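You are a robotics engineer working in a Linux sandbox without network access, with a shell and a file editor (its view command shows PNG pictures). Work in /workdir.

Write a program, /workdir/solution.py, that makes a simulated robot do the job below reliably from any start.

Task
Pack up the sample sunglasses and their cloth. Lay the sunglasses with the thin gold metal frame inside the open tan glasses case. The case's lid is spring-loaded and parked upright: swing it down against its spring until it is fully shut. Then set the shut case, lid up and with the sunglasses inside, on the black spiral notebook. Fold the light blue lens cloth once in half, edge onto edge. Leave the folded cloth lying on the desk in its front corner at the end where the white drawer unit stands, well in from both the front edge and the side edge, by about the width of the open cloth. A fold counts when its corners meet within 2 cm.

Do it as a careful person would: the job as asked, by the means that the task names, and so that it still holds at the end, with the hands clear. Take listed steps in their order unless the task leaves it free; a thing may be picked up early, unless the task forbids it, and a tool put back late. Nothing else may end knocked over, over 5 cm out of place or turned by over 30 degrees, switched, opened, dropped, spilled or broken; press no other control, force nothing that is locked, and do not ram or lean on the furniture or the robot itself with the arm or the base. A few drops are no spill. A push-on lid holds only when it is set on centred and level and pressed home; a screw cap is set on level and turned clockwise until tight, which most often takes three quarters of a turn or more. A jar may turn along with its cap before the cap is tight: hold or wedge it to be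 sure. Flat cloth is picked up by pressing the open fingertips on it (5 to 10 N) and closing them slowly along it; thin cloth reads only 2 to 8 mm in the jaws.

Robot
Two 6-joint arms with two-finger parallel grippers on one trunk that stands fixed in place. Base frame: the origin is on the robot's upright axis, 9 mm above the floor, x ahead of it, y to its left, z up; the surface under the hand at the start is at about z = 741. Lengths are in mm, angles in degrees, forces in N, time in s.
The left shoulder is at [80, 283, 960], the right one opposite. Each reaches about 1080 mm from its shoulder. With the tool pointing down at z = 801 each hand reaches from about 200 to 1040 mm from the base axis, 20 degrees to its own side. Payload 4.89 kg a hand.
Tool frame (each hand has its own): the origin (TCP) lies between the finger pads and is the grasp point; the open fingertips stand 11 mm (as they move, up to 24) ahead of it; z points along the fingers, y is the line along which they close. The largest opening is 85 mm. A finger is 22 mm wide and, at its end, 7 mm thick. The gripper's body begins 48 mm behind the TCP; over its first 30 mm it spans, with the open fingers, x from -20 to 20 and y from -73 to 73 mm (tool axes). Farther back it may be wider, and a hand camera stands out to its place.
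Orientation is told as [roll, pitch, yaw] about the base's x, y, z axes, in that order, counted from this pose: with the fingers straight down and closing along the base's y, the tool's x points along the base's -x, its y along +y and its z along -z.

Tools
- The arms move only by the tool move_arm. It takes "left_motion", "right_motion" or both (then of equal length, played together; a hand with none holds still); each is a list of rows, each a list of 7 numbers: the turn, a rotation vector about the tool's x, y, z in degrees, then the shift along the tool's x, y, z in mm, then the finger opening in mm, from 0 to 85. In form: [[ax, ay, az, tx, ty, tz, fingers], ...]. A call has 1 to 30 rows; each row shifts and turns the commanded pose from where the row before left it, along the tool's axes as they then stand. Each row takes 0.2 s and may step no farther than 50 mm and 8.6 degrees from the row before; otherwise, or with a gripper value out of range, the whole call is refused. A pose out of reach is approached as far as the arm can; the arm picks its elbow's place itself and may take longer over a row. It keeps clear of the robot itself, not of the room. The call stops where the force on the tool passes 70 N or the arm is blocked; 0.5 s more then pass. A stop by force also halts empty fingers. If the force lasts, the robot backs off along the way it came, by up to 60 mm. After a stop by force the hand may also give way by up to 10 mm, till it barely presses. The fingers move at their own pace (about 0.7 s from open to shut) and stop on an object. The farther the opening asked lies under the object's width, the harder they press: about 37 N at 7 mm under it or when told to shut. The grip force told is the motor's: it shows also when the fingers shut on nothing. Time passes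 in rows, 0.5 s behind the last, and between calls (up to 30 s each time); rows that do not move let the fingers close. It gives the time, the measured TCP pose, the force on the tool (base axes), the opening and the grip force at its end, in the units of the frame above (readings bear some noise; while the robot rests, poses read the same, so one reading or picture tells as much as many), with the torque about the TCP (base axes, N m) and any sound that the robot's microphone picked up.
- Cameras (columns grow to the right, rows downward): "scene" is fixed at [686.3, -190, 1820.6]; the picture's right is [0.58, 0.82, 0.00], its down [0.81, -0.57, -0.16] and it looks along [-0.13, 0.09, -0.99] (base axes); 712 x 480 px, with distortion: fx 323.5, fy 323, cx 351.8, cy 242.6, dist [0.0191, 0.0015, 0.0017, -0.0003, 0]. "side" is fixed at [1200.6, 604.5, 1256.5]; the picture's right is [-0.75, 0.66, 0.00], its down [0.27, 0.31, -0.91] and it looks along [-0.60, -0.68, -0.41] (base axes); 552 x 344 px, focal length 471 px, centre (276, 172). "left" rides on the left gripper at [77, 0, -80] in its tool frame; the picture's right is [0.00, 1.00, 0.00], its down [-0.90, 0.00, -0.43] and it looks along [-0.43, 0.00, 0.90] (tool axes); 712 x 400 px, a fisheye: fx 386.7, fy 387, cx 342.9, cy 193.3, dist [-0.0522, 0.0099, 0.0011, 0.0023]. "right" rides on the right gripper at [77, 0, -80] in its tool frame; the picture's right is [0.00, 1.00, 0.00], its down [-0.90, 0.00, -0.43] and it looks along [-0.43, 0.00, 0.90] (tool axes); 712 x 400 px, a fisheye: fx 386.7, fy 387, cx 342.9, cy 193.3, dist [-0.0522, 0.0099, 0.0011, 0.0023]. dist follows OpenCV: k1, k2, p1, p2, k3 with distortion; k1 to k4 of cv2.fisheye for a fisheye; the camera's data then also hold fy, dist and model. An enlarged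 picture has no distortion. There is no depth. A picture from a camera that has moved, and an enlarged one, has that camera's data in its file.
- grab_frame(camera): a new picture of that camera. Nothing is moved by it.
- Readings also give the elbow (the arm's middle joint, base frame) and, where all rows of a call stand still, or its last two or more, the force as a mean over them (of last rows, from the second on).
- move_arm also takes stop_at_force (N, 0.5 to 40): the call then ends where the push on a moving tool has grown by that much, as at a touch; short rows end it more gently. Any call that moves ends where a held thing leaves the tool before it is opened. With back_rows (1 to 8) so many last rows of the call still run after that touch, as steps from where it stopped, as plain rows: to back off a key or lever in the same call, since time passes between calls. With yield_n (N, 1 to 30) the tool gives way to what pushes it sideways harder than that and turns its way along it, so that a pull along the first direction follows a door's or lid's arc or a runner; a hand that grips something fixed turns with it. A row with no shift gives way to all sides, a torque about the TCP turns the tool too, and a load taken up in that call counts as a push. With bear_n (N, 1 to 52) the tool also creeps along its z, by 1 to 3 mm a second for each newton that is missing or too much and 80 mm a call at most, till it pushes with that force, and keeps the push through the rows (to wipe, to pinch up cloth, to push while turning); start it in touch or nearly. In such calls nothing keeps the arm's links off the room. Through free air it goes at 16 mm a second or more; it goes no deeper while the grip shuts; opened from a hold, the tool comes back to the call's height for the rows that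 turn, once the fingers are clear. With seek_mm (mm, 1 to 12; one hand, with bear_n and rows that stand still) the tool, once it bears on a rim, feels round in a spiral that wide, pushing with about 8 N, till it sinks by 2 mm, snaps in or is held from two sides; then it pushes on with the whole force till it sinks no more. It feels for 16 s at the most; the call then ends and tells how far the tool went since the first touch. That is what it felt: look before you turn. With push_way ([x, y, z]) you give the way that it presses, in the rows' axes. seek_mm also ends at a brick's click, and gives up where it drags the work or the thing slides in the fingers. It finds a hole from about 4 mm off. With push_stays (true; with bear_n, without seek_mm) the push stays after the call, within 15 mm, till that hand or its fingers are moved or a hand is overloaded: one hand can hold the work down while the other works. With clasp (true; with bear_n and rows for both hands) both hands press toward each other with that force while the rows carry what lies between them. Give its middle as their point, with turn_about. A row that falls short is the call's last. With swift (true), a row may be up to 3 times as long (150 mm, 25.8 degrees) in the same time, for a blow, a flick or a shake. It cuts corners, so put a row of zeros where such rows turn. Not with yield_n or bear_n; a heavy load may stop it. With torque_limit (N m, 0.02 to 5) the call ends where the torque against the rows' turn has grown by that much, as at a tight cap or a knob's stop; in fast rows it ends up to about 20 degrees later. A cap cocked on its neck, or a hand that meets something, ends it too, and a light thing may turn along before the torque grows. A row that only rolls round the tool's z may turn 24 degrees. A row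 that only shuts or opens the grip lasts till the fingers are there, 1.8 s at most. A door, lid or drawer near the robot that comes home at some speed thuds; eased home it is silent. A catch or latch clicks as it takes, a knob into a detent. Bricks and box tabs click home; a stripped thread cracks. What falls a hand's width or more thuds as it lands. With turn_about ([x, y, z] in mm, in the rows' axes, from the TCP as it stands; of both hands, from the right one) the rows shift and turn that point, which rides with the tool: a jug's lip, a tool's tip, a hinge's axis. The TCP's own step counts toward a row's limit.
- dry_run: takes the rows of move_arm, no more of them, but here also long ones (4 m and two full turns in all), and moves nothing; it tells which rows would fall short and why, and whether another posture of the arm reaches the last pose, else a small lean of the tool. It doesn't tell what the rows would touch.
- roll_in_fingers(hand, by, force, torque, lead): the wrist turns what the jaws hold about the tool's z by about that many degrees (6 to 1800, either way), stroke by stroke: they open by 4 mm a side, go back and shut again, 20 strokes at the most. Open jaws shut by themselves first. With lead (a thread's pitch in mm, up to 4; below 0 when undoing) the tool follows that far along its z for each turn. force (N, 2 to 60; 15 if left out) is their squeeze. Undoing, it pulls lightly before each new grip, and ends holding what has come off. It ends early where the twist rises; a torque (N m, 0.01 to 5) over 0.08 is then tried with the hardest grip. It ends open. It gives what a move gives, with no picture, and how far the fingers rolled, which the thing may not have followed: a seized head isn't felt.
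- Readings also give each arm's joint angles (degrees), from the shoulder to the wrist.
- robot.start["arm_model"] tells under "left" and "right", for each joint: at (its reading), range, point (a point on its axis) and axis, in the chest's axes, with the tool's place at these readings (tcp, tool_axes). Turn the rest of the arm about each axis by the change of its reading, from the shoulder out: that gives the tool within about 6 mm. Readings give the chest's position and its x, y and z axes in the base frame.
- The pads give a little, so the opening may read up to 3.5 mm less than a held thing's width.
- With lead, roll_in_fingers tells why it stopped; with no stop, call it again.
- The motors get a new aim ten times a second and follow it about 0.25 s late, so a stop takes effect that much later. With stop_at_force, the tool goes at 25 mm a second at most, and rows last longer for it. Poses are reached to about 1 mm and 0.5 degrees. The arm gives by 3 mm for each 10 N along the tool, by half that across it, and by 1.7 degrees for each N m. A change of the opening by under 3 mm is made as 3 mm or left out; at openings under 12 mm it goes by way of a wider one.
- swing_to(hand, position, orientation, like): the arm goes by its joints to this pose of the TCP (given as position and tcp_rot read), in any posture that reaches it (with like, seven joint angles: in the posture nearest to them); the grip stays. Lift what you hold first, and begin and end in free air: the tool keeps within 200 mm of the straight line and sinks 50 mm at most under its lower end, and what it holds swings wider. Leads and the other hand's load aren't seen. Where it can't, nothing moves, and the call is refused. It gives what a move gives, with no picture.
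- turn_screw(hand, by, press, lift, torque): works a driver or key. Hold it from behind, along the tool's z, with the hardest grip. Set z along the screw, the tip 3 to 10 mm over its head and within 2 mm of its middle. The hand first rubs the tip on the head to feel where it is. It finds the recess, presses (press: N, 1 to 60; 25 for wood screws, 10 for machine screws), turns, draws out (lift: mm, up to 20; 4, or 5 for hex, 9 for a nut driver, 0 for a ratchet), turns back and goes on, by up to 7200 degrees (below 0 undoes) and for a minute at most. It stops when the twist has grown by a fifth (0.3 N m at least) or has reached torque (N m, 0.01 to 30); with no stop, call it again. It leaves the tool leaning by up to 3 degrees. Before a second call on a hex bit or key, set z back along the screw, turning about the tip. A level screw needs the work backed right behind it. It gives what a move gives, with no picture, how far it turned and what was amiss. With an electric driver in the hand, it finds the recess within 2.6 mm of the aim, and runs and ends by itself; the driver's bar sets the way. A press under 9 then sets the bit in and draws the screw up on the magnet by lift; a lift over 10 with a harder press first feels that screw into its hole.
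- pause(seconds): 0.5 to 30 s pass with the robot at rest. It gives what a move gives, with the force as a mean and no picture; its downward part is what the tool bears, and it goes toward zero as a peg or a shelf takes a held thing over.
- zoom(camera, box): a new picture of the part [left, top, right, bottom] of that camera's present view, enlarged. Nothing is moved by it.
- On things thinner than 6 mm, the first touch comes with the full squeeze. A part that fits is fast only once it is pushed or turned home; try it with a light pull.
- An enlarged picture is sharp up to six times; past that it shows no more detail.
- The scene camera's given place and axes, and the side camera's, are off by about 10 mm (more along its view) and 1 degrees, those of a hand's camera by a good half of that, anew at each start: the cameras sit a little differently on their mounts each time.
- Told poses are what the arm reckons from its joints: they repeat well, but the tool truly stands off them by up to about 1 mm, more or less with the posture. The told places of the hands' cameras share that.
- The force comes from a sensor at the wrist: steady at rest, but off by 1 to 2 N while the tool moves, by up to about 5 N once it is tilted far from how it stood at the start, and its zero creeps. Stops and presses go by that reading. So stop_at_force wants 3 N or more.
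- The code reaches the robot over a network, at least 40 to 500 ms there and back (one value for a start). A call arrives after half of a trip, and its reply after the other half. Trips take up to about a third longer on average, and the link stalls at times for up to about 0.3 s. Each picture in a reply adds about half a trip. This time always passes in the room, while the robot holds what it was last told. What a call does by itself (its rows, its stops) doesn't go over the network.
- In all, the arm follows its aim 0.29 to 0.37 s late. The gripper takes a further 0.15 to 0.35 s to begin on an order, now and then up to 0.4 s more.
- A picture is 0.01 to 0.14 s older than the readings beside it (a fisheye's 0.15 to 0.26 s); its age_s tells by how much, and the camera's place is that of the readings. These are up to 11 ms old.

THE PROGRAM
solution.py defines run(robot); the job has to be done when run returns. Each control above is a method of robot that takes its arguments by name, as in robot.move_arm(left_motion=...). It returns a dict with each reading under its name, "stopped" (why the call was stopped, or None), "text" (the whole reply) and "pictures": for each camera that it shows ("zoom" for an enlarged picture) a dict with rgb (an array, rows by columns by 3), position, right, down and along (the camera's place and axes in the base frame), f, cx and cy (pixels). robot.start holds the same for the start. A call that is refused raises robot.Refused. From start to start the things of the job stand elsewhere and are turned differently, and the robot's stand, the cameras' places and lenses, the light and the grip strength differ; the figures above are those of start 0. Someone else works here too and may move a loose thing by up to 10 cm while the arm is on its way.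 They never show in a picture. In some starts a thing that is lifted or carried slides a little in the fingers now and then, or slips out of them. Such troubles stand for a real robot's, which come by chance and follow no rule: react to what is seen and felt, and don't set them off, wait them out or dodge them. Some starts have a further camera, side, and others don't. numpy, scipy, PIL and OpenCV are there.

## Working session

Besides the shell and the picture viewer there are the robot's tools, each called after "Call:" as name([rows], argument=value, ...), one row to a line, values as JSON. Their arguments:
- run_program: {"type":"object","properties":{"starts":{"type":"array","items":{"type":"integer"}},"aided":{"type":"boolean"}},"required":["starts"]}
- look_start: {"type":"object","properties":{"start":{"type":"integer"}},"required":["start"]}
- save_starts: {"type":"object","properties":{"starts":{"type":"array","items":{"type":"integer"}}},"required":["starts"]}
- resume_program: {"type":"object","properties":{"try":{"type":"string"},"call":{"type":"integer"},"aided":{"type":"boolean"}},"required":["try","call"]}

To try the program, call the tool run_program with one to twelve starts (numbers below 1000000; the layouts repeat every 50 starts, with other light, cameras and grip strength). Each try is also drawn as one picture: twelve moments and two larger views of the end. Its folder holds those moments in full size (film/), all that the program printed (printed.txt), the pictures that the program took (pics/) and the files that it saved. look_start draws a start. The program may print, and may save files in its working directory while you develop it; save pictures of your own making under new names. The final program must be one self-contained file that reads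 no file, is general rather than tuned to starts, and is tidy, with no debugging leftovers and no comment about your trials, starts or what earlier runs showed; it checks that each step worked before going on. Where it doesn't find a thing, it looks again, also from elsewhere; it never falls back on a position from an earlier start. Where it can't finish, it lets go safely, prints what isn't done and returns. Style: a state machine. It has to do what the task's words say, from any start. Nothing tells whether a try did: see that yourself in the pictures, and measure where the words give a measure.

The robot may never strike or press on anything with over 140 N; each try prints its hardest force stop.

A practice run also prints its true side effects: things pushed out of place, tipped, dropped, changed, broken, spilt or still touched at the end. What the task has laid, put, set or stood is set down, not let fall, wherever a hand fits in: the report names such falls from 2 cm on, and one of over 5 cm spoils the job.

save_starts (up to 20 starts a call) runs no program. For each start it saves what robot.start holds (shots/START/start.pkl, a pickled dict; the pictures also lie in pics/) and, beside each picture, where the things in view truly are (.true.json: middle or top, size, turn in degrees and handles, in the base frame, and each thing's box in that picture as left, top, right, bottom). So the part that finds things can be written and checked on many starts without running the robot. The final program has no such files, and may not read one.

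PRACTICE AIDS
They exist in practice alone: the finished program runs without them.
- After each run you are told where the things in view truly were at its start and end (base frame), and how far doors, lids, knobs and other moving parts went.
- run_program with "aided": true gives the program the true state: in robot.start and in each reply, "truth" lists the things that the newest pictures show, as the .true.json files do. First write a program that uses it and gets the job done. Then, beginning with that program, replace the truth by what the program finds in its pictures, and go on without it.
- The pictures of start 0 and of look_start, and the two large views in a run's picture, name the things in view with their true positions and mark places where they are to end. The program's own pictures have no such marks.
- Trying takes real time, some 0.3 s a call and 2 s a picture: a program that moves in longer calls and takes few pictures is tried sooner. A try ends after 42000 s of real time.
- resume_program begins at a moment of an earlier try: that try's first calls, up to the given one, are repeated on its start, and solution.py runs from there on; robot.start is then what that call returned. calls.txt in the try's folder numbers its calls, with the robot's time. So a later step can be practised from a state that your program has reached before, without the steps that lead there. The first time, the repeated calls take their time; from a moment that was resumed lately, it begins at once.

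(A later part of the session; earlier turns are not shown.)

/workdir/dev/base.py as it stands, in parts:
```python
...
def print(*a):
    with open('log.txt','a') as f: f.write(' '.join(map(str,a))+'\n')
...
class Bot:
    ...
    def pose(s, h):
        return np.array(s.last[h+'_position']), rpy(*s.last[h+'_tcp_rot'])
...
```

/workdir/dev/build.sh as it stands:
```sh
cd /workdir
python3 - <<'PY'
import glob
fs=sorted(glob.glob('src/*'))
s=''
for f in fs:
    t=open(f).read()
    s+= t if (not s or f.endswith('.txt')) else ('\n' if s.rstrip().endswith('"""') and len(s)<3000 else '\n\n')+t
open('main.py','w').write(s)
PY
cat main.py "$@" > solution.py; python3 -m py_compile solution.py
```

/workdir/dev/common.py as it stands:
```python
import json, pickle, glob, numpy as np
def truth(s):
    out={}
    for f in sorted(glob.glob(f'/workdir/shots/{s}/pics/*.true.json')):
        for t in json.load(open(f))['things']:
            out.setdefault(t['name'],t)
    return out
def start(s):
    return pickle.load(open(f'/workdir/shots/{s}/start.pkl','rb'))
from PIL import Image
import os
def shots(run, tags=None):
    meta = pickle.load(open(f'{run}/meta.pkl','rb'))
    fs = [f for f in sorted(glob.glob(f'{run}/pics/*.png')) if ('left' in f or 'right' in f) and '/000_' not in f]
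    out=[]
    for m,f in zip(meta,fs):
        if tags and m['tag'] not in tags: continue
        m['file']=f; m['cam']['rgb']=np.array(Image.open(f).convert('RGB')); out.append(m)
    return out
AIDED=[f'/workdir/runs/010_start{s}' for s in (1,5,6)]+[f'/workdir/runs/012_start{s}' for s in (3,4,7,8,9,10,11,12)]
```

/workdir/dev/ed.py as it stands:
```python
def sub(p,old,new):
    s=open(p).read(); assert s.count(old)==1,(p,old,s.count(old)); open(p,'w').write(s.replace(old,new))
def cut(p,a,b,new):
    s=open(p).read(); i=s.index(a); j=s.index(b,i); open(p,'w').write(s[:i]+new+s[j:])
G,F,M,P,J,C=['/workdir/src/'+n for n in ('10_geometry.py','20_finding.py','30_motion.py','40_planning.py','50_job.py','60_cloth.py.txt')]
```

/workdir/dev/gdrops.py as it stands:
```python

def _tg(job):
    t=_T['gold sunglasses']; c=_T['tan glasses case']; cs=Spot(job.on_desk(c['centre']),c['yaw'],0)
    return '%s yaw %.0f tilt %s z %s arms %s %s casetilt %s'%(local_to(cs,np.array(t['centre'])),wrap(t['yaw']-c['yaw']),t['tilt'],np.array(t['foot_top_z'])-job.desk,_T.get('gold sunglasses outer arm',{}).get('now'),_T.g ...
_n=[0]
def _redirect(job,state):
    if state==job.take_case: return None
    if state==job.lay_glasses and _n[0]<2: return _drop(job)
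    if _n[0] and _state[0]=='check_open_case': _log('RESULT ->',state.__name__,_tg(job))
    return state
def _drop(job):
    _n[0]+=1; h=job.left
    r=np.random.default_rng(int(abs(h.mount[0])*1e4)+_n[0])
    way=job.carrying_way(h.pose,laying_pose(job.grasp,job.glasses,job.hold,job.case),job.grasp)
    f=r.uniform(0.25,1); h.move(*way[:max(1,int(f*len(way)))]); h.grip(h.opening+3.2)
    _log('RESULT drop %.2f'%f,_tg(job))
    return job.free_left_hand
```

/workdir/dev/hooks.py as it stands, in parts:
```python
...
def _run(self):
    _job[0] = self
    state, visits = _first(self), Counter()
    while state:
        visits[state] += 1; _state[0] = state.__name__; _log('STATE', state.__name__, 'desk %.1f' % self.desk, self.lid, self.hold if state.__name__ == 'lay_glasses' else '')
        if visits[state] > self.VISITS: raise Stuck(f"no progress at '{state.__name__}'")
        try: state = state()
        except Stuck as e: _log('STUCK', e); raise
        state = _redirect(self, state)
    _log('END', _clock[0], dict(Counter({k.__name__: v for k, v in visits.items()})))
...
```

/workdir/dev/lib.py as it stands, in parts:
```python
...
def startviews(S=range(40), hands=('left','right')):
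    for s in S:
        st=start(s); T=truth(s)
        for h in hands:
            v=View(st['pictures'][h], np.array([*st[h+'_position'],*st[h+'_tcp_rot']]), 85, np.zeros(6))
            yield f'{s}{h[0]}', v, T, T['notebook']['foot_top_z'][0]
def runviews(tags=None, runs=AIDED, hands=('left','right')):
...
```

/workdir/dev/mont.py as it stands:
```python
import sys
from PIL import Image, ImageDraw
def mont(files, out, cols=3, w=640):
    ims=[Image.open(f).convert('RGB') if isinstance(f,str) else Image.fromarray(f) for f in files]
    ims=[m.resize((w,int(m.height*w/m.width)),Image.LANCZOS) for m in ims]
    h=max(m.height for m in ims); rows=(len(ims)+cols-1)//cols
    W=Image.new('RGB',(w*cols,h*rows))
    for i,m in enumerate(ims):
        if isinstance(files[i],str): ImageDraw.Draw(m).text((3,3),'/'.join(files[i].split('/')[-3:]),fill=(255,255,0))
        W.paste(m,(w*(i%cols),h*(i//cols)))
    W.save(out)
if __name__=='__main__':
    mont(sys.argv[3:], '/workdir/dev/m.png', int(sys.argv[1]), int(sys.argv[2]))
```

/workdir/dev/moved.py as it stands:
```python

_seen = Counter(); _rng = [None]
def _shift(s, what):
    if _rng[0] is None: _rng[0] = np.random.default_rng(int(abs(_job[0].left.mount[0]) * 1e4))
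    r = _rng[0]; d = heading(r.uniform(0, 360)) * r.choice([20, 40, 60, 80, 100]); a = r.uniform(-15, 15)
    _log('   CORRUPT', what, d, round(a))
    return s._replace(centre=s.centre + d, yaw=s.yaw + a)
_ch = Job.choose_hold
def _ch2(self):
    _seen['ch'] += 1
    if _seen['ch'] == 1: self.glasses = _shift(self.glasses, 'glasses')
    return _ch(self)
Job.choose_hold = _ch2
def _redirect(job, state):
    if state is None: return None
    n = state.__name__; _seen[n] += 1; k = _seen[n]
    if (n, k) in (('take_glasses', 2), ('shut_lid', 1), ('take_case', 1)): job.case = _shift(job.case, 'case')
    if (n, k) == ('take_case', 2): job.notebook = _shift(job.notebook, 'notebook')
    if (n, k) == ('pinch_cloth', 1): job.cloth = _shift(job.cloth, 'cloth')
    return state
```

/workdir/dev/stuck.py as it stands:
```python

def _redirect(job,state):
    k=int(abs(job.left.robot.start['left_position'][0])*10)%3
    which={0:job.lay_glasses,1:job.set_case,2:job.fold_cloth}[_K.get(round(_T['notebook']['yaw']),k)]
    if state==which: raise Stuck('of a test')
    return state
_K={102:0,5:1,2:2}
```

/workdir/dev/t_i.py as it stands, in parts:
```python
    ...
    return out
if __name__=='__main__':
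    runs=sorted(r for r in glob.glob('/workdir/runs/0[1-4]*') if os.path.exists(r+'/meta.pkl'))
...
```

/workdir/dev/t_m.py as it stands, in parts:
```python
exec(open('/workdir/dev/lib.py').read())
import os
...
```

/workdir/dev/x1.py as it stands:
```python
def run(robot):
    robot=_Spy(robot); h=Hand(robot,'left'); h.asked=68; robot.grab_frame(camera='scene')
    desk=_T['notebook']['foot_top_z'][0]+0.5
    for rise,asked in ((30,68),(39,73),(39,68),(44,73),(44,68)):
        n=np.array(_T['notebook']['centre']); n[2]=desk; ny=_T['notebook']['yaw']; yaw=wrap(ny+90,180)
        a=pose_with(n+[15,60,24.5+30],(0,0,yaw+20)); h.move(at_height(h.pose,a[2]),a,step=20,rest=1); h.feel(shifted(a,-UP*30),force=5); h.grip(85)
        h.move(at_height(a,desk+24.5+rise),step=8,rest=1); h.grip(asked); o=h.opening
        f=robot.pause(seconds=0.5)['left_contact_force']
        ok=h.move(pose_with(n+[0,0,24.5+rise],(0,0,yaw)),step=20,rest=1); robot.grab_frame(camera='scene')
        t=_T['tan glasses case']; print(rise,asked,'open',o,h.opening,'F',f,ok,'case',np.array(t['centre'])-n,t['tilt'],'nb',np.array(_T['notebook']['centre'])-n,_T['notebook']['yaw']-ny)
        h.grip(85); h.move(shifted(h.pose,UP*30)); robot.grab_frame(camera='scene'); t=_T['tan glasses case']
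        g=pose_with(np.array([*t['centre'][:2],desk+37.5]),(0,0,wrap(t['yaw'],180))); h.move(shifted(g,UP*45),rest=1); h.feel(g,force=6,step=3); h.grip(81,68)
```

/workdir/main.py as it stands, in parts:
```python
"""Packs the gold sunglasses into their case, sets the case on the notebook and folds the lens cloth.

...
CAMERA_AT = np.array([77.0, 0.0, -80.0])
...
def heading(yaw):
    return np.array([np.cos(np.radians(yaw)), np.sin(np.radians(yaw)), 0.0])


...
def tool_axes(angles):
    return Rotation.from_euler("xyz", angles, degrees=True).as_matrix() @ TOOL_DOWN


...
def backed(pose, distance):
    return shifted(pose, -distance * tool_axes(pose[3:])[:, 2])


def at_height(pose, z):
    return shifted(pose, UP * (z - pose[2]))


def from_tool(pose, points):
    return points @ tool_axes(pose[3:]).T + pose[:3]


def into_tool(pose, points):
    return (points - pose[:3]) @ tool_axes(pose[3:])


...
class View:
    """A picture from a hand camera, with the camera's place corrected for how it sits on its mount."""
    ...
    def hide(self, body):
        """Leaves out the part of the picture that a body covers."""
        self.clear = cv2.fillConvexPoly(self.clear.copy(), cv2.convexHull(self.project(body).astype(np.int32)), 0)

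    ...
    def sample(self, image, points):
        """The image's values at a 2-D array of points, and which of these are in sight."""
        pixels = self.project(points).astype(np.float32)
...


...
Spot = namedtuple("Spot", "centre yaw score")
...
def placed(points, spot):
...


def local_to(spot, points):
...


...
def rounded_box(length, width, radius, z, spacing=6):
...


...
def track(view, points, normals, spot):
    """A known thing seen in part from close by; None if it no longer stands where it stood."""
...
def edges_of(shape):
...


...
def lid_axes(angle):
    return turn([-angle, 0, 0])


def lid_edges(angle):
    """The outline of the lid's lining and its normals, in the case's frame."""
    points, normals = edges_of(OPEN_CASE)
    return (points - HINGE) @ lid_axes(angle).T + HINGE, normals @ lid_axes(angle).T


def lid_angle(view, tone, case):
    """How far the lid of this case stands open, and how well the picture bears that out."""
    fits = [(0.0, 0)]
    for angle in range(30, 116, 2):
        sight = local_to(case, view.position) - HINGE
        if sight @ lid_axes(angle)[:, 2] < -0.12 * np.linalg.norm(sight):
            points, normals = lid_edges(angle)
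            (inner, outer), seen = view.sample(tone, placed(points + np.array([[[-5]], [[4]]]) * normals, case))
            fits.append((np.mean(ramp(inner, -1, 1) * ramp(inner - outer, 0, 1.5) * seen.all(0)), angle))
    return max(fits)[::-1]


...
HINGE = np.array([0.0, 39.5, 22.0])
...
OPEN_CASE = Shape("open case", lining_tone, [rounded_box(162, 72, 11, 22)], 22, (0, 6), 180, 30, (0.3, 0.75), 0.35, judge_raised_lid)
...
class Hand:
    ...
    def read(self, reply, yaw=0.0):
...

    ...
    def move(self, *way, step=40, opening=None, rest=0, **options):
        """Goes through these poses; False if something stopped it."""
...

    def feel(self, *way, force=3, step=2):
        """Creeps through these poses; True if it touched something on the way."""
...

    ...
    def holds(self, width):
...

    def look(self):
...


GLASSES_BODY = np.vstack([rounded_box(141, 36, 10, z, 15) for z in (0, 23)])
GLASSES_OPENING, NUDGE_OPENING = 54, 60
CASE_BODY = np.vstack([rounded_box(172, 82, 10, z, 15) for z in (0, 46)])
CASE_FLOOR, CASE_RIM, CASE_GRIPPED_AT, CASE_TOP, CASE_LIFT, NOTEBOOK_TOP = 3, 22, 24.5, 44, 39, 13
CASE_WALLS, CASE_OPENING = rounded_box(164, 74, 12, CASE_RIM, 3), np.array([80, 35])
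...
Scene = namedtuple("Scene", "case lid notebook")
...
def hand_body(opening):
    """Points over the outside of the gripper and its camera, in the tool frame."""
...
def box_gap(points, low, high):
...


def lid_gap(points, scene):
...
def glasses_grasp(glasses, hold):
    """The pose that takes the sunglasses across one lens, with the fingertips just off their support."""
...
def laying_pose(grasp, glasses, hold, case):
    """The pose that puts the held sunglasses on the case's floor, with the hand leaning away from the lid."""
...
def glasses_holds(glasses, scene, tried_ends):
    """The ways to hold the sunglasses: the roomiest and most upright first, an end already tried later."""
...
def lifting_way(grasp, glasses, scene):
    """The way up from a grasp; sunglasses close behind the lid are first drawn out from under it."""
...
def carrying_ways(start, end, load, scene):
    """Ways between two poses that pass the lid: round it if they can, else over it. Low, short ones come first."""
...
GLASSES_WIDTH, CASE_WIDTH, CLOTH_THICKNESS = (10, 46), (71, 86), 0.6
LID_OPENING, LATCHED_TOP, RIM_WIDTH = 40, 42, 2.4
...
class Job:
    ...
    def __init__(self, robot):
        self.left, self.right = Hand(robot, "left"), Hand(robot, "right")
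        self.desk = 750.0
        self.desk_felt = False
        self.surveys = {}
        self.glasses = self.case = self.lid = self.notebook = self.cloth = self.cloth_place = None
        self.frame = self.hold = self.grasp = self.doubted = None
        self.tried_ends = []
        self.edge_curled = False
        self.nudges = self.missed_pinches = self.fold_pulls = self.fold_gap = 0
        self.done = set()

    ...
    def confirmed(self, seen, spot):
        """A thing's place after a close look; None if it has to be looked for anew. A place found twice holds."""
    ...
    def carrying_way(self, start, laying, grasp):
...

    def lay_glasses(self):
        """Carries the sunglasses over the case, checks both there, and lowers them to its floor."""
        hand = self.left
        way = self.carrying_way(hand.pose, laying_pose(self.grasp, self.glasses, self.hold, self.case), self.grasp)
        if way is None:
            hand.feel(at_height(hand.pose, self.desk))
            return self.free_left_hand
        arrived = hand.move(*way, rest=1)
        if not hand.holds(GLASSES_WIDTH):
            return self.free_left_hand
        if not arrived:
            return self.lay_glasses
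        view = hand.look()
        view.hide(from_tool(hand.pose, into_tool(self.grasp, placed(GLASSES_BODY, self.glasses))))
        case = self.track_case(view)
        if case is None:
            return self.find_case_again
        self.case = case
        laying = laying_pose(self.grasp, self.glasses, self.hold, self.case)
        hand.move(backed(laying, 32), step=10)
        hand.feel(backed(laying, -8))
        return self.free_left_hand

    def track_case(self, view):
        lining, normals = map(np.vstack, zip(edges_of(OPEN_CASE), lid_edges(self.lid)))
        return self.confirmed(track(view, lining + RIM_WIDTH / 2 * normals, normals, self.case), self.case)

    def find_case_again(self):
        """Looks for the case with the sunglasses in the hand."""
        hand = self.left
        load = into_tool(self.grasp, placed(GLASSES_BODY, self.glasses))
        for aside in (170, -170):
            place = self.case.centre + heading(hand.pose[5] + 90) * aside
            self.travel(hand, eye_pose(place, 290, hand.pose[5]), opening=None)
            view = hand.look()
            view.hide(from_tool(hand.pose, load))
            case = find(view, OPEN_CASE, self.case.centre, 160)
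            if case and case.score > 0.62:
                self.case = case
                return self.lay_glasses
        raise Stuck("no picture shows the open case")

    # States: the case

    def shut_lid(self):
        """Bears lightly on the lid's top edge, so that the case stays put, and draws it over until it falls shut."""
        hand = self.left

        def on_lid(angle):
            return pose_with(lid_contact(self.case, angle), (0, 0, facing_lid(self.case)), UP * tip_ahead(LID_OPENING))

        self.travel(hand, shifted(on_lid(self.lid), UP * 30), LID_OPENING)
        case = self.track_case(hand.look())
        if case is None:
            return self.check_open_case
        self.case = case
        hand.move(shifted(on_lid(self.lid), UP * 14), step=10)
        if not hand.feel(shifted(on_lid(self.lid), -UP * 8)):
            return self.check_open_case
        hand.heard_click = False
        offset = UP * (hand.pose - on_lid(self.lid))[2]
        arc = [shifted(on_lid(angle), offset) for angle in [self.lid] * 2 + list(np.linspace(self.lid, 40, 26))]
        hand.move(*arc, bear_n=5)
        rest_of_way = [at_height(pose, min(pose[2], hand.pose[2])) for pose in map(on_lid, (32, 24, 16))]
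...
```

```bash
cd /workdir && cat > dev/t26.py <<'E'
exec(open('/workdir/dev/lib.py').read())
def fakeview(pose, opening):
    R=tool_axes(pose[3:])
    pic=dict(rgb=np.zeros((400,712,3),np.uint8),f=386.7,fy=387,cx=342.9,cy=193.3,dist=[-0.0522,0.0099,0.0011,0.0023],
      position=from_tool(pose,CAMERA_AT),right=R@[0,1,0],down=R@[-.903,0,-.43],along=R@[-.43,0,.903])
    return View(pic,pose,opening,np.ones(6)*1e-6)
def plan(s):
    T=truth(s); z=T['notebook']['foot_top_z'][0]
    sp=lambda n,d=0: Spot(np.array([*T[n]['centre'][:2],z]),T[n]['yaw']+d,1)
    g,c,n=sp('gold sunglasses'),sp('tan glasses case'),sp('notebook',90)
    sc=Scene(c,100,n); hold=glasses_holds(g,sc,[])[0]; gr=glasses_grasp(g,hold); lay=laying_pose(gr,g,hold,c)
    load=into_tool(gr,placed(GLASSES_BODY,g))
    return g,sc,load,carrying_ways(lifting_way(gr,g,sc)[-1],backed(lay,36),load,sc)[0]
def visible(pose,load,c):
    v=fakeview(pose,35); v.hide(from_tool(pose,load))
    lid=lid_edges(100)[0]; lin=edges_of(OPEN_CASE)[0]
    sight=local_to(c,v.position)-HINGE
    behind=sight@lid_axes(100)[:,2]>0
    if behind: v.hide(placed(np.vstack([lid,lid+lid_axes(100)[:,2]*22]),c)); pts=lin
    else: pts=np.vstack([lin,lid])
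    return int(v.sample(v.clear,placed(pts,c)[None])[1].sum())
if __name__=='__main__':
  rng=np.random.default_rng(0); tot=np.zeros(3)
  for s in range(40):
    g,sc,load,way=plan(s); body=np.vstack([hand_body(35),load]); B=[from_tool(p,body) for p in way]
    vis=[visible(p,load,sc.case) for p in way]; first=next((i for i,v in enumerate(vis) if v>=25),len(way)-1)
    r=np.zeros(3)
    for k in range(60):
        c=sc.case._replace(centre=sc.case.centre+heading(rng.uniform(0,360))*rng.uniform(30,100)); s2=sc._replace(case=c)
        if box_gap(local_to(c,placed(GLASSES_BODY,g)),(-84,-39,0),(84,75,100))<5 or lid_gap(B[0],s2)<0: continue
        hit=next((i for i,b in enumerate(B) if lid_gap(b,s2)<-1),None)
        r+=[1,hit is not None,hit is not None and hit+1<first]
    tot+=r; print(s,len(way),first,r,vis)
  print(tot)
E
python3 dev/t26.py | cut -c1-190
```

```text
0 37 27 [26. 24. 12.] [11, 11, 10, 9, 9, 8, 7, 7, 13, 13, 12, 5, 0, 0, 0, 0, 0, 0, 0, 0, 0, 0, 0, 0, 0, 0, 18, 26, 35, 46, 55, 63, 70, 62, 62, 61, 61]
1 23 0 [52. 14.  0.] [43, 29, 15, 7, 0, 0, 0, 0, 0, 0, 0, 0, 0, 7, 14, 29, 36, 41, 44, 47, 53, 55, 55]
2 22 10 [57. 15.  0.] [0, 0, 0, 0, 0, 0, 0, 4, 12, 20, 37, 47, 52, 52, 54, 56, 59, 58, 60, 58, 55, 55]
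3 17 0 [60. 20.  0.] [39, 46, 62, 77, 84, 74, 71, 71, 68, 63, 60, 57, 59, 59, 58, 55, 55]
4 16 9 [51. 10.  2.] [0, 0, 0, 0, 0, 0, 0, 0, 6, 25, 34, 41, 46, 51, 55, 55]
5 14 0 [46.  8.  0.] [47, 51, 53, 58, 62, 63, 64, 65, 64, 65, 64, 60, 55, 55]
6 26 11 [58. 15.  2.] [0, 0, 0, 0, 0, 0, 0, 0, 0, 9, 18, 28, 44, 55, 58, 60, 62, 60, 63, 64, 64, 62, 62, 60, 55, 55]
7 16 0 [60. 22.  0.] [45, 50, 54, 58, 64, 74, 77, 76, 74, 70, 66, 65, 66, 61, 55, 55]
8 23 5 [60. 17.  0.] [0, 0, 0, 7, 18, 33, 43, 48, 50, 49, 57, 64, 66, 71, 72, 70, 69, 68, 66, 66, 62, 55, 55]
9 16 0 [60. 22.  0.] [30, 36, 43, 52, 89, 99, 97, 98, 84, 76, 68, 65, 67, 61, 55, 55]
10 15 0 [60. 19.  0.] [28, 30, 35, 38, 41, 43, 49, 51, 53, 52, 55, 58, 56, 55, 55]
11 17 6 [57. 14.  0.] [0, 0, 0, 0, 9, 22, 36, 46, 53, 54, 56, 58, 58, 62, 58, 55, 55]
12 26 11 [53. 15.  1.] [0, 0, 0, 0, 0, 0, 0, 0, 3, 11, 18, 28, 44, 53, 58, 57, 59, 59, 61, 61, 62, 62, 60, 59, 55, 55]
13 14 7 [52. 14.  1.] [0, 0, 0, 0, 0, 3, 24, 29, 36, 41, 44, 51, 55, 55]
14 32 26 [60. 29. 21.] [0, 0, 0, 0, 0, 0, 0, 0, 0, 0, 0, 0, 0, 0, 0, 0, 0, 0, 0, 0, 0, 0, 0, 0, 8, 20, 25, 29, 36, 48, 55, 55]
15 13 0 [57. 20.  0.] [35, 38, 41, 45, 50, 52, 51, 51, 54, 58, 55, 55, 55]
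16 30 2 [60. 20.  0.] [0, 14, 38, 63, 77, 42, 30, 0, 0, 0, 0, 0, 0, 0, 0, 0, 0, 0, 0, 0, 0, 0, 8, 20, 25, 29, 36, 48, 55, 55]
17 18 0 [60. 24.  0.] [33, 37, 40, 43, 45, 48, 50, 53, 58, 61, 60, 60, 60, 60, 62, 59, 55, 55]
18 16 2 [60. 23.  0.] [10, 23, 29, 37, 62, 102, 103, 100, 102, 84, 72, 67, 68, 61, 55, 55]
19 30 0 [53. 23.  0.] [74, 73, 75, 63, 41, 34, 29, 0, 0, 0, 0, 0, 0, 0, 0, 0, 0, 0, 0, 0, 0, 0, 0, 0, 5, 18, 29, 46, 55, 55]
20 37 5 [45. 32.  3.] [0, 11, 10, 13, 22, 28, 32, 30, 25, 19, 10, 1, 0, 0, 0, 0, 0, 0, 0, 0, 0, 0, 0, 0, 0, 0, 0, 0, 0, 0, 0, 7, 19, 29, 46, 55, 55]
21 15 0 [59. 23.  0.] [33, 35, 37, 39, 43, 46, 48, 50, 50, 50, 53, 54, 54, 55, 55]
22 14 0 [58. 19.  0.] [26, 34, 56, 92, 99, 102, 100, 87, 73, 68, 68, 62, 55, 55]
23 15 0 [60. 19.  0.] [43, 47, 53, 53, 55, 58, 60, 61, 58, 57, 58, 62, 57, 55, 55]
24 34 0 [60. 25.  0.] [34, 37, 44, 54, 60, 71, 66, 41, 32, 3, 0, 0, 0, 0, 0, 0, 0, 0, 0, 0, 0, 0, 0, 0, 0, 0, 8, 20, 25, 29, 36, 48, 55, 55]
25 31 10 [50. 38.  9.] [0, 0, 0, 0, 0, 0, 0, 0, 6, 16, 36, 35, 35, 34, 35, 34, 35, 34, 43, 51, 56, 65, 67, 65, 62, 61, 60, 76, 65, 55, 55]
26 30 26 [60. 27. 24.] [0, 0, 0, 0, 0, 0, 0, 0, 0, 0, 0, 0, 0, 0, 0, 0, 0, 0, 0, 0, 0, 0, 0, 0, 6, 19, 30, 46, 55, 55]
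27 16 0 [60. 15.  0.] [35, 39, 44, 50, 57, 58, 61, 64, 63, 64, 63, 61, 63, 60, 55, 55]
28 22 13 [60. 21.  3.] [0, 0, 0, 0, 0, 0, 0, 0, 0, 0, 0, 6, 22, 36, 42, 47, 52, 55, 55, 55, 55, 55]
29 26 0 [58. 21.  0.] [54, 52, 50, 58, 54, 39, 22, 14, 7, 0, 0, 0, 0, 0, 0, 0, 0, 7, 18, 31, 36, 40, 46, 53, 55, 55]
30 20 9 [54. 23.  0.] [0, 0, 0, 0, 0, 0, 3, 12, 22, 38, 47, 51, 52, 54, 56, 57, 59, 58, 55, 55]
31 18 1 [60. 15.  0.] [6, 30, 37, 42, 61, 82, 94, 91, 84, 79, 73, 67, 60, 60, 61, 58, 55, 55]
32 20 0 [60. 19.  0.] [29, 32, 35, 39, 45, 47, 52, 59, 64, 72, 73, 74, 73, 70, 66, 63, 65, 61, 55, 55]
33 29 0 [59. 26.  0.] [25, 32, 42, 53, 61, 61, 62, 56, 53, 55, 58, 42, 26, 18, 10, 0, 0, 0, 0, 0, 0, 0, 12, 24, 30, 38, 50, 55, 55]
34 17 13 [55. 16. 14.] [0, 0, 0, 0, 0, 0, 0, 0, 0, 0, 5, 13, 21, 33, 48, 55, 55]
35 18 0 [55. 11.  0.] [35, 21, 11, 0, 0, 0, 0, 0, 0, 0, 0, 8, 27, 31, 36, 51, 55, 55]
36 35 31 [33. 27. 24.] [0, 0, 0, 0, 0, 0, 0, 0, 0, 0, 0, 0, 0, 0, 0, 0, 0, 0, 0, 0, 0, 0, 0, 0, 0, 0, 0, 0, 0, 7, 19, 29, 46, 55, 55]
37 12 0 [52. 14.  0.] [36, 40, 42, 48, 52, 51, 53, 55, 58, 57, 55, 55]
38 13 0 [53. 14.  0.] [52, 47, 47, 46, 46, 42, 40, 41, 43, 43, 53, 55, 55]
39 16 11 [56. 14. 11.] [1, 0, 0, 0, 0, 0, 0, 0, 0, 0, 12, 29, 34, 48, 55, 55]
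[2209.  787.  127.]
```

```bash
cd /workdir && for f in $(grep -l "left the tool" runs/*/log.txt); do echo "$f: $(grep -B2 'left the tool' $f | grep -v MOVED | grep -v INHAND | cut -c1-150 | tail -2 | tr '\n' '|')"; done | cut -c1-330 | head -30
```

```text
runs/010_start3/log.txt: 29.3 l [352.4, 312.1, 893.8] [-0.3, -0.2, 58.3] F [-0.1, 0.2, -0.7] T [-0.02, -0.01, -0.01] open 22.4 17.2  |31.8 l [525.4, 233.0, 893.4] [-9.4, 0.2, 39.1] F [-0.1, 0.5, 1.1] T [-0.05, 0.01, -0.01] open 19.1 0.0 stopped in row 9 (left hand): the held thing le|
runs/010_start7/log.txt: 29.2 l [455.6, 363.7, 771.1] [-0.4, 0.3, 28.9] F [-0.7, -0.8, 3.2] T [0.0, -0.06, 0.0] open 22.9 20.4  |31.8 l [455.1, 363.3, 881.4] [-0.2, 0.1, 28.9] F [0.0, 0.4, -0.1] T [-0.06, 0.01, -0.01] open 18.9 0.1 stopped in row 6 (left hand): the held thing le|
runs/015_start34/log.txt: STATE lay_glasses desk 752.4 100 Hold(yaw=np.float64(59.679832161197965), roll=0, pitch=0, lens=-1, away=-1)|  78.7 l [502.3, 484.6, 817.4] [-9.9, 0.1, 43.0] F [0.6, -0.2, -0.4] open 22.8 0.1  stopped in row 18 (left hand): the held thing left the tool; the c|
runs/020_start22/log.txt: STATE lay_glasses desk 752.9 100 Hold(yaw=np.float64(85.41179465259859), roll=0, pitch=0, lens=-1, away=-1)|  62.5 l [431.9, 297.6, 817.3] [-5.1, -0.3, 63.7] F [-0.3, 0.7, -0.2] open 32.0 0.2  stopped in row 8 (left hand): the held thing left the tool; the c|
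runs/023_start23/log.txt:   101.0 l [440.9, 278.7, 787.5] [-11.8, -0.3, 10.7] F [0.0, 0.0, 2.6] open 19.6 0.0  stopped in row 4 (left hand): the held thing left the tool; the c|  103.5 l [441.0, 278.8, 788.0] [-11.7, -0.3, 10.7] F [-0.1, -0.6, 1.7] open 16.5 1.0  stopped in row 4 (left hand): the held thing left the tool; the|
runs/024_start1/log.txt:   353.1 l [504.2, 579.3, 782.5] [0.1, -0.1, -74.2] F [0.3, -0.5, 0.4] open 30.0 0.0  stopped in row 4 (left hand): the held thing left the tool; the c|  356.2 l [503.0, 578.6, 785.8] [-0.4, 0.1, -73.9] F [-1.4, -2.8, 5.7] open 11.1 6.2  stopped in row 4 (left hand): the held thing left the tool; the |
runs/024_start39/log.txt:   100.1 l [510.8, 383.5, 835.9] [-10.3, -0.1, 62.6] F [0.3, -0.3, 0.4] open 21.2 26.7  |  103.7 l [515.5, 381.2, 812.4] [-10.1, -0.1, 62.8] F [0.9, 0.2, 2.3] open 22.4 18.0 {'stop_at_force': 3} stopped in row 13 (left hand): the held thin|
runs/037_start5032/log.txt: STATE lay_glasses desk 750.2 100 Hold(yaw=np.float64(22.40410434788626), roll=0, pitch=0, lens=-1, away=-1)|  59.5 l [430.6, 377.8, 814.1] [-5.3, -0.4, 34.7] F [0.0, -0.1, -0.2] open 32.5 0.1  stopped in row 11 (left hand): the held thing left the tool; the |
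runs/037_start6034/log.txt:   104.2 l [459.1, 419.6, 792.9] [0.4, -0.1, 24.5] F [-1.3, -1.4, 7.0] open 31.1 18.2  |  105.8 l [458.9, 419.2, 816.4] [0.3, 0.0, 24.5] F [-0.6, -0.9, 0.0] open 25.5 21.7  stopped in row 4 (left hand): the held thing left the tool; the c|
runs/039_start113/log.txt: STATE lay_glasses desk 752.8 100 Hold(yaw=np.float64(21.03575944507631), roll=0, pitch=0, lens=-1, away=-1)|  65.5 l [540.0, 266.5, 818.4] [-10.2, 0.0, 51.6] F [0.0, 0.2, 0.4] open 32.0 0.0  stopped in row 14 (left hand): the held thing left the tool; the co|
runs/039_start125/log.txt: STATE lay_glasses desk 748.7 100 Hold(yaw=np.float64(0.4854844003695007), roll=0, pitch=0, lens=-1, away=-1)|  67.5 l [427.9, 326.8, 813.2] [-10.0, -0.4, 18.0] F [0.8, 0.0, -0.5] open 37.1 1.8  stopped in row 23 (left hand): the held thing left the tool; the |
runs/043_start316/log.txt:   98.8 l [343.2, 292.8, 779.7] [0.0, 0.0, -50.4] F [-1.5, 0.1, 8.0] open 23.9 8.0  |  100.1 l [342.9, 292.8, 797.6] [-0.1, 0.0, -50.4] F [0.1, -0.2, -0.6] open 23.7 0.0  stopped in row 3 (left hand): the held thing left the tool; the |
runs/043_start323/log.txt: STATE set_case desk 746.5 100 |  117.7 l [470.2, 185.7, 805.2] [0.8, -0.3, 2.5] F [-1.0, -0.3, 2.6] open 63.9 2.4  stopped in row 5 (left hand): the held thing left the tool; the co|
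runs/044_start418/log.txt:   226.1 l [472.2, 264.9, 794.5] [-16.0, 0.0, 22.6] F [1.0, 1.3, 0.5] open 21.1 3.2  stopped in row 4 (left hand): the held thing left the tool; the co|  229.0 l [472.4, 264.7, 807.6] [-15.8, 0.1, 22.5] F [0.2, 0.3, -0.3] open 20.5 0.1  stopped in row 2 (left hand): the held thing left the tool; the c|
runs/044_start429/log.txt: --|  625.6 l [479.8, 246.9, 792.4] [-17.1, -0.1, 61.9] F [-0.4, 1.8, 4.6] open 2.0 0.0  stopped in row 4 (left hand): the held thing left the tool; the c|
runs/044_start430/log.txt:   134.9 l [354.2, 246.5, 805.3] [-16.3, 0.4, 17.4] F [1.0, 0.5, 0.6] open 25.2 2.4  stopped in row 4 (left hand): the held thing left the tool; the co|  138.4 l [354.3, 246.7, 841.5] [-16.3, 0.1, 17.6] F [0.6, 0.5, -1.1] open 23.9 1.8  stopped in row 6 (left hand): the held thing left the tool; the c|
runs/044_start433/log.txt: --|  135.8 l [368.1, 297.8, 837.7] [-0.1, 0.0, 31.4] F [0.9, -0.4, 0.1] open 20.1 0.0  stopped in row 6 (left hand): the held thing left the tool; the co|
runs/046_start429/log.txt:   220.7 l [475.3, 294.3, 807.6] [-9.8, -0.1, 55.5] F [-0.2, 1.1, 0.6] open 34.0 17.7  |  222.8 l [477.7, 292.4, 791.9] [-10.0, 0.4, 55.5] F [-0.2, 1.0, 0.6] open 42.0 0.3 {'stop_at_force': 3} stopped in row 9 (left hand): the held thing |
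runs/047_start433/log.txt:   115.9 l [372.3, 289.2, 803.6] [-0.3, -0.5, 23.2] F [-0.8, 0.0, 3.4] open 23.1 18.6  |  117.1 l [372.2, 288.8, 824.3] [-0.1, -0.2, 23.1] F [0.4, -0.7, -0.3] open 20.7 15.7  stopped in row 4 (left hand): the held thing left the tool; the|
runs/050_start601/log.txt:   96.8 l [420.5, 432.3, 775.4] [-0.1, 0.0, 59.6] F [-0.4, 0.2, 0.4] open 28.3 0.1  |  98.9 l [420.4, 432.3, 775.7] [0.1, 0.0, 59.6] F [0.0, -0.4, -0.1] open 24.8 1.8  stopped in row 4 (left hand): the held thing left the tool; the com|
runs/051_start611/log.txt: STATE set_case desk 756.9 100 |  143.3 l [475.3, 270.2, 814.6] [0.1, -0.1, 14.5] F [-0.6, 0.2, 1.5] open 68.4 0.0  stopped in row 10 (left hand): the held thing left the tool; the c|
runs/052_start611/log.txt:   141.7 l [489.0, 327.9, 821.1] [-0.2, -0.3, 43.5] F [-0.2, 0.2, -0.1] open 68.4 0.0  stopped in row 5 (left hand): the held thing left the tool; the |
runs/053_start602/log.txt:   247.0 l [399.2, 85.0, 823.9] [-0.4, 0.2, 36.0] F [0.1, -0.4, -0.5] open 85.2 0.0  |  249.2 l [399.4, 84.8, 828.5] [-0.9, 0.0, 35.9] F [-0.7, 0.1, 5.2] open 60.0 4.3  stopped in row 2 (left hand): the held thing left the tool; the com|
runs/054_start611/log.txt: STATE lay_glasses desk 756.8 100 Hold(yaw=np.float64(-9.943773351996924), roll=0, pitch=0, lens=1, away=-1)|  69.5 l [473.3, 438.3, 821.6] [-8.3, -0.1, 63.0] F [-0.3, -0.2, 0.6] open 32.0 0.0  stopped in row 14 (left hand): the held thing left the tool; the |
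```

```bash
cd /workdir && cp -r src dev/src_bak_055 && python3 - <<'E'
exec(open('dev/ed.py').read())
sub(F,'''def lid_edges(angle):
    """The outline of the lid's lining and its normals, in the case's frame."""
    points, normals = edges_of(OPEN_CASE)
    return (points - HINGE) @ lid_axes(angle).T + HINGE, normals @ lid_axes(angle).T
''','''def swung(points, angle):
    """Where points of the shut lid are once it stands open by this angle, in the case's frame."""
    return (points - HINGE) @ lid_axes(angle).T + HINGE


def lid_edges(angle):
    """The outline of the lid's lining and its normals, in the case's frame."""
    points, normals = edges_of(OPEN_CASE)
    return swung(points, angle), normals @ lid_axes(angle).T


def sees_into_lid(view, case, angle):
    sight = local_to(case, view.position) - HINGE
    return sight @ lid_axes(angle)[:, 2] < -0.12 * np.linalg.norm(sight)
''')
sub(F,'''        sight = local_to(case, view.position) - HINGE
        if sight @ lid_axes(angle)[:, 2] < -0.12 * np.linalg.norm(sight):
''','''        if sees_into_lid(view, case, angle):
''')
sub(P,'''CASE_BODY = np.vstack([rounded_box(172, 82, 10, z, 15) for z in (0, 46)])
''','''CASE_BODY, LID_BODY = (np.vstack([rounded_box(172, 82, 10, z, 15) for z in (foot, 46)]) for foot in (0, 20))
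''')
sub(J,'''        self.tried_ends = []
        self.edge_curled''','''        self.tried_ends, self.way_back = [], []
        self.edge_curled''')
sub(J,'''        self.tried_ends = []
        return self.lay_glasses
''','''        self.tried_ends, self.way_back = [], [hand.pose]
        return self.carry_glasses
''')
s=open(J).read()
a=s.index('    def lay_glasses(self):'); b=s.index('    # States: the case')
s=s[:a]+'''    def track_case(self, view):
        if not sees_into_lid(view, self.case, self.lid):
            view.hide(placed(swung(LID_BODY, self.lid), self.case))
        lining, normals = map(np.vstack, zip(edges_of(OPEN_CASE), lid_edges(self.lid)))
        return self.confirmed(track(view, lining + RIM_WIDTH / 2 * normals, normals, self.case), self.case)

    def look_past_glasses(self):
        view = self.left.look()
        view.hide(from_tool(view.pose, into_tool(self.grasp, placed(GLASSES_BODY, self.glasses))))
        return view

    def carry_glasses(self):
        """Carries the sunglasses over the case in short legs, checking the case before each and the grip after it."""
        hand = self.left
        way = self.carrying_way(hand.pose, laying_pose(self.grasp, self.glasses, self.hold, self.case), self.grasp)
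        if way is None:
            return self.put_glasses_back
        for leg in np.array_split(way, len(way) // 9 + 1):
            if self.track_case(self.look_past_glasses()) is None:
                return self.put_glasses_back
            arrived = hand.move(*leg, rest=1)
            if not hand.holds(GLASSES_WIDTH):
                return self.free_left_hand
            if not arrived:
                return self.carry_glasses
            self.way_back = [*leg[::-1], *self.way_back]
        return self.lay_glasses

    def put_glasses_back(self):
        """Sets the sunglasses down where they were lifted, which frees the hand to look for the case."""
        hand = self.left
        hand.move(*self.way_back, rest=1)
        if hand.holds(GLASSES_WIDTH):
            hand.feel(at_height(hand.pose, self.desk))
        return self.free_left_hand

    def lay_glasses(self):
        """Takes a last aim at the case and lowers the sunglasses to its floor."""
        hand = self.left
        case = self.track_case(self.look_past_glasses())
        if case is None:
            return self.put_glasses_back
        self.case = case
        laying = laying_pose(self.grasp, self.glasses, self.hold, self.case)
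        hand.move(backed(laying, 32), step=10)
        hand.feel(backed(laying, -8))
        return self.free_left_hand

'''+s[b:]
open(J,'w').write(s)
E
sed -i "s/state.__name__ == 'lay_glasses'/state.__name__ == 'carry_glasses'/" dev/hooks.py; cat dev/rep.py; cat dev/stop_lid.py; grep -n "lay_glasses" dev/gdrops.py dev/stuck.py
```

```text
import sys,glob,re
for r in sorted(glob.glob('/workdir/runs/%s_*'%sys.argv[1]),key=lambda r:int(r.split('start')[-1])):
    L=open(r+'/log.txt').read().splitlines()
    st=[l.split()[1] for l in L if l.startswith('STATE')]
    nom='survey check_open_case take_glasses lay_glasses free_left_hand check_open_case shut_lid press_lid_home check_shut_case take_case set_case release_case check_shut_case find_corner check_cloth pinch_cloth fold_cloth release_cloth check_cloth check_corners check_shut_case'.split()
    g=[l[l.index('TRUE'):] for l in L if 'TRUE gaps' in l]
    print(r.split('/')[-1],L[-1][:60].split('{')[0],'nominal' if st==nom else ' '.join(st), g[-1] if g else '', 'SLIP'*sum('held thing' in l for l in L))
def _redirect(job, state): return None if state == job.take_case else state
dev/gdrops.py:8:    if state==job.lay_glasses and _n[0]<2: return _drop(job)
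dev/stuck.py:4:    which={0:job.lay_glasses,1:job.set_case,2:job.fold_cloth}[_K.get(round(_T['notebook']['yaw']),k)]
```

```bash
cd /workdir && sed -i "s/take_glasses lay_glasses/take_glasses carry_glasses lay_glasses/" dev/rep.py && sed -i 's/job.lay_glasses/job.carry_glasses/' dev/gdrops.py dev/stuck.py && bash dev/build.sh dev/hooks.py && cat > dev/t27.py <<'E'
__name__='x'; exec(open('/workdir/dev/t26.py').read())
rng=np.random.default_rng(0); Ns=(3,5,7,9,12); tot=np.zeros(2+len(Ns)); looks=np.zeros(len(Ns))
for s in range(40):
    g,sc,load,way=plan(s); body=np.vstack([hand_body(35),load]); B=[from_tool(p,body) for p in way]
    vis=[visible(p,load,sc.case) for p in way]; firsts=[]
    for j,n in enumerate(Ns):
        stops=[0]+[l[-1] for l in np.array_split(np.arange(len(way)),len(way)//n+1)]; looks[j]+=len(stops)-1
        firsts.append(next(i for i in stops if vis[i]>=20))
    for k in range(60):
        c=sc.case._replace(centre=sc.case.centre+heading(rng.uniform(0,360))*rng.uniform(30,100)); s2=sc._replace(case=c)
        if box_gap(local_to(c,placed(GLASSES_BODY,g)),(-84,-39,0),(84,75,100))<5 or lid_gap(B[0],s2)<0: continue
        hit=next((i for i,b in enumerate(B) if lid_gap(b,s2)<-1),None)
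        tot+=[1,hit is not None]+[hit is not None and hit+1<f for f in firsts]
print(tot/tot[0],looks/40)
E
python3 dev/t27.py
```

```text
[1.   0.36 0.06 0.06 0.06 0.09 0.09] [7.78 4.95 3.67 2.85 2.38]
```

```bash
cd /workdir && sed -i 's|len(way) // 9 + 1|len(way) // 7 + 1|' src/50_job.py && bash dev/build.sh dev/hooks.py dev/moved.py
```

```text
(no output)
```

Call:
run_program(starts=[720,725,704])

```text
start 720: the program ran to its end; ended at 317 s after 175 calls; force stops 0; side effects: none; picture: runs/056_start720/film.png
truly, at the start (base frame, mm): gold sunglasses middle [548.0, 243.0, 765.0], turned 2.0 degrees; tan case top [475.0, 400.0, 751.0], turned -158.0 degrees; tan case lid middle [498.0, 344.0, 807.0], turned to 100.0 degrees (shut 0.0, open 100.0); tan glasses case middle [475.0, 400.0, 759.0], turned -158.0 degrees; notebook middle [481.0, 58.0, 755.0], turned 135.0 degrees; lens cloth middle [492.0, -190.0, 749.0], its own corners [[415.0, -117.0, 749.0], [419.0, -267.0, 749.0], [569.0, -264.0, 749.0], [565.0, -114.0, 749.0]], 100% lying open; desk right corner top [492.0, -195.0, 748.0], turned -93.0 degrees; gold sunglasses inner arm middle [534.0, 254.0, 756.0], turned to -0.0 degrees (shut 0.0, open 86.0); gold sunglasses outer arm middle [559.0, 257.0, 751.0], turned to 1.2 degrees (shut 0.0, open 86.0); caliper slide middle [692.0, -136.0, 752.0], slid to 0.0 (shut 0.0, open 150.0); eraser middle [700.0, -30.0, 755.0], turned -23.0 degrees; caliper middle [686.0, -204.0, 751.0], turned -93.0 degrees; black felt pen cap middle [763.0, 115.0, 755.0], turned -123.0 degrees
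truly, at the end (base frame, mm): gold sunglasses middle [485.0, 50.0, 780.0], turned 50.0 degrees; tan case top [477.0, 53.0, 764.0], turned -135.0 degrees; tan case lid middle [477.0, 53.0, 798.0], turned to -0.0 degrees (shut 0.0, open 100.0); tan glasses case middle [477.0, 53.0, 772.0], turned -135.0 degrees; notebook middle [481.0, 58.0, 755.0], turned 135.0 degrees; lens cloth middle [485.0, -191.0, 750.0], its own corners [[519.0, -118.0, 749.0], [524.0, -261.0, 749.0], [525.0, -265.0, 749.0], [518.0, -115.0, 749.0]], 53% lying open; desk right corner top [492.0, -195.0, 748.0], turned -93.0 degrees; caliper middle [686.0, -204.0, 751.0], turned -93.0 degrees; gold sunglasses outer arm middle [482.0, 68.0, 766.0], turned to 1.3 degrees (shut 0.0, open 86.0); gold sunglasses inner arm middle [468.0, 48.0, 771.0], turned to -0.0 degrees (shut 0.0, open 86.0); caliper slide middle [692.0, -136.0, 752.0], slid to 0.0 (shut 0.0, open 150.0)
truly, parts that move: tan case lid turns from 0 (shut) to 100 (open) degrees: 100 at the start, -0 to 100 on the way, -0 at the end; gold sunglasses inner arm turns from 0 (shut) to 86 (open) degrees: -0 at the start, -0 to -0 on the way, -0 at the end; gold sunglasses outer arm turns from 0 (shut) to 86 (open) degrees: 1.2 at the start, 1.1 to 1.7 on the way, 1.3 at the end; caliper slide slides from 0 (shut) to 150 (open) mm: 0 at the start, 0 to 0 on the way, 0 at the end; ruler roller turns from 0 (shut) to 360 (open) degrees: 0.1 at the start, 0.1 to 0.1 on the way, 0.1 at the end

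start 725: the program ran to its end; ended at 294 s after 161 calls; force stops 0; side effects: none; picture: runs/056_start725/film.png
truly, at the start (base frame, mm): gold sunglasses middle [492.0, 150.0, 775.0], turned -179.0 degrees; tan case top [357.0, 286.0, 761.0], turned -162.0 degrees; tan case lid middle [376.0, 228.0, 817.0], turned to 100.0 degrees (shut 0.0, open 100.0); tan glasses case middle [357.0, 286.0, 770.0], turned -162.0 degrees; notebook middle [398.0, 28.0, 765.0], turned -93.0 degrees; lens cloth middle [463.0, -158.0, 759.0], its own corners [[385.0, -86.0, 759.0], [392.0, -236.0, 759.0], [541.0, -229.0, 759.0], [534.0, -79.0, 759.0]], 100% lying open; desk right corner top [463.0, -163.0, 759.0], turned -91.0 degrees; caliper slide middle [661.0, -99.0, 762.0], slid to 0.0 (shut 0.0, open 150.0); caliper middle [657.0, -166.0, 761.0], turned -91.0 degrees; eraser middle [667.0, 8.0, 765.0], turned -21.0 degrees; gold sunglasses inner arm middle [505.0, 139.0, 766.0], turned to -0.0 degrees (shut 0.0, open 86.0); gold sunglasses outer arm middle [480.0, 136.0, 761.0], turned to 1.2 degrees (shut 0.0, open 86.0); black felt pen cap middle [726.0, 154.0, 765.0], turned -122.0 degrees
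truly, at the end (base frame, mm): gold sunglasses middle [459.0, -77.0, 785.0], turned 168.0 degrees; tan case top [458.0, -58.0, 773.0], turned 170.0 degrees; tan case lid middle [457.0, -67.0, 807.0], turned to -0.0 degrees (shut 0.0, open 100.0); tan glasses case middle [458.0, -60.0, 781.0], turned 170.0 degrees; notebook middle [398.0, 28.0, 765.0], turned -93.0 degrees; lens cloth middle [463.0, -159.0, 759.0], its own corners [[385.0, -86.0, 759.0], [390.0, -236.0, 759.0], [540.0, -231.0, 759.0], [535.0, -82.0, 759.0]], 100% lying open; desk right corner top [463.0, -163.0, 759.0], turned -91.0 degrees; gold sunglasses inner arm middle [469.0, -88.0, 774.0], turned to -0.0 degrees (shut 0.0, open 86.0); sunglasses sketch middle [868.0, 599.0, 759.0], its own corners [[695.0, 635.0, 759.0], [790.0, 441.0, 759.0], [1041.0, 564.0, 759.0], [947.0, 758.0, 759.0]], 100% lying open; black felt pen middle [879.0, 497.0, 764.0], turned -50.0 degrees; caliper middle [657.0, -166.0, 761.0], turned -91.0 degrees; caliper slide middle [661.0, -99.0, 762.0], slid to 0.0 (shut 0.0, open 150.0)
truly, parts that move: tan case lid turns from 0 (shut) to 100 (open) degrees: 100 at the start, -0 to 100 on the way, -0 at the end; caliper slide slides from 0 (shut) to 150 (open) mm: 0 at the start, 0 to 0 on the way, 0 at the end; gold sunglasses inner arm turns from 0 (shut) to 86 (open) degrees: -0 at the start, -0 to -0 on the way, -0 at the end; gold sunglasses outer arm turns from 0 (shut) to 86 (open) degrees: 1.2 at the start, 1.2 to 7.4 on the way, 1.2 at the end; ruler roller turns from 0 (shut) to 360 (open) degrees: 0.1 at the start, 0.1 to 0.1 on the way, 0.1 at the end
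Stopped because no picture shows the shut case. Not done: set the case on the notebook; fold the cloth and leave it in the desk's corner.

start 704: the program ran to its end; ended at 279 s after 171 calls; force stops 0; side effects: none; picture: runs/056_start704/film.png
truly, at the start (base frame, mm): gold sunglasses middle [406.0, 319.0, 759.0], turned -48.0 degrees; tan case top [580.0, 247.0, 746.0], turned -145.0 degrees; tan case lid middle [615.0, 196.0, 802.0], turned to 100.0 degrees (shut 0.0, open 100.0); tan glasses case middle [580.0, 247.0, 754.0], turned -145.0 degrees; notebook middle [468.0, 22.0, 750.0], turned 168.0 degrees; lens cloth middle [474.0, -221.0, 744.0], its own corners [[403.0, -143.0, 744.0], [396.0, -293.0, 744.0], [546.0, -299.0, 744.0], [552.0, -150.0, 744.0]], 100% lying open; desk right corner top [474.0, -226.0, 743.0], turned -97.0 degrees; caliper slide middle [677.0, -180.0, 746.0], slid to 0.0 (shut 0.0, open 150.0); eraser middle [692.0, -75.0, 750.0], turned -27.0 degrees; caliper middle [667.0, -247.0, 746.0], turned -97.0 degrees; gold sunglasses outer arm middle [424.0, 319.0, 746.0], turned to 1.2 degrees (shut 0.0, open 86.0); gold sunglasses inner arm middle [405.0, 336.0, 751.0], turned to -0.0 degrees (shut 0.0, open 86.0); black felt pen cap middle [764.0, 66.0, 750.0], turned -127.0 degrees; black felt pen middle [948.0, 393.0, 749.0], turned -55.0 degrees; ruler roller middle [895.0, 156.0, 752.0], turned to 0.1 degrees (shut 0.0, open 360.0); rolling ruler middle [914.0, 164.0, 754.0], turned -67.0 degrees
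truly, at the end (base frame, mm): gold sunglasses middle [472.0, 15.0, 775.0], turned 80.0 degrees; tan case top [468.0, 12.0, 759.0], turned -101.0 degrees; tan case lid middle [468.0, 12.0, 793.0], turned to -0.0 degrees (shut 0.0, open 100.0); tan glasses case middle [468.0, 12.0, 767.0], turned -101.0 degrees; notebook middle [468.0, 22.0, 750.0], turned 168.0 degrees; lens cloth middle [470.0, -222.0, 745.0], its own corners [[509.0, -151.0, 744.0], [505.0, -293.0, 744.0], [504.0, -298.0, 744.0], [509.0, -148.0, 744.0]], 52% lying open; desk right corner top [474.0, -226.0, 743.0], turned -97.0 degrees; caliper middle [667.0, -247.0, 746.0], turned -97.0 degrees; caliper slide middle [677.0, -180.0, 746.0], slid to 0.0 (shut 0.0, open 150.0)
truly, parts that move: tan case lid turns from 0 (shut) to 100 (open) degrees: 100 at the start, -0 to 100 on the way, -0 at the end; caliper slide slides from 0 (shut) to 150 (open) mm: 0 at the start, 0 to 0 on the way, 0 at the end; gold sunglasses outer arm turns from 0 (shut) to 86 (open) degrees: 1.2 at the start, 1.2 to 1.5 on the way, 1.3 at the end; gold sunglasses inner arm turns from 0 (shut) to 86 (open) degrees: -0 at the start, -0 to -0 on the way, -0 at the end; ruler roller turns from 0 (shut) to 360 (open) degrees: 0.1 at the start, 0.1 to 0.1 on the way, 0.1 at the end
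```

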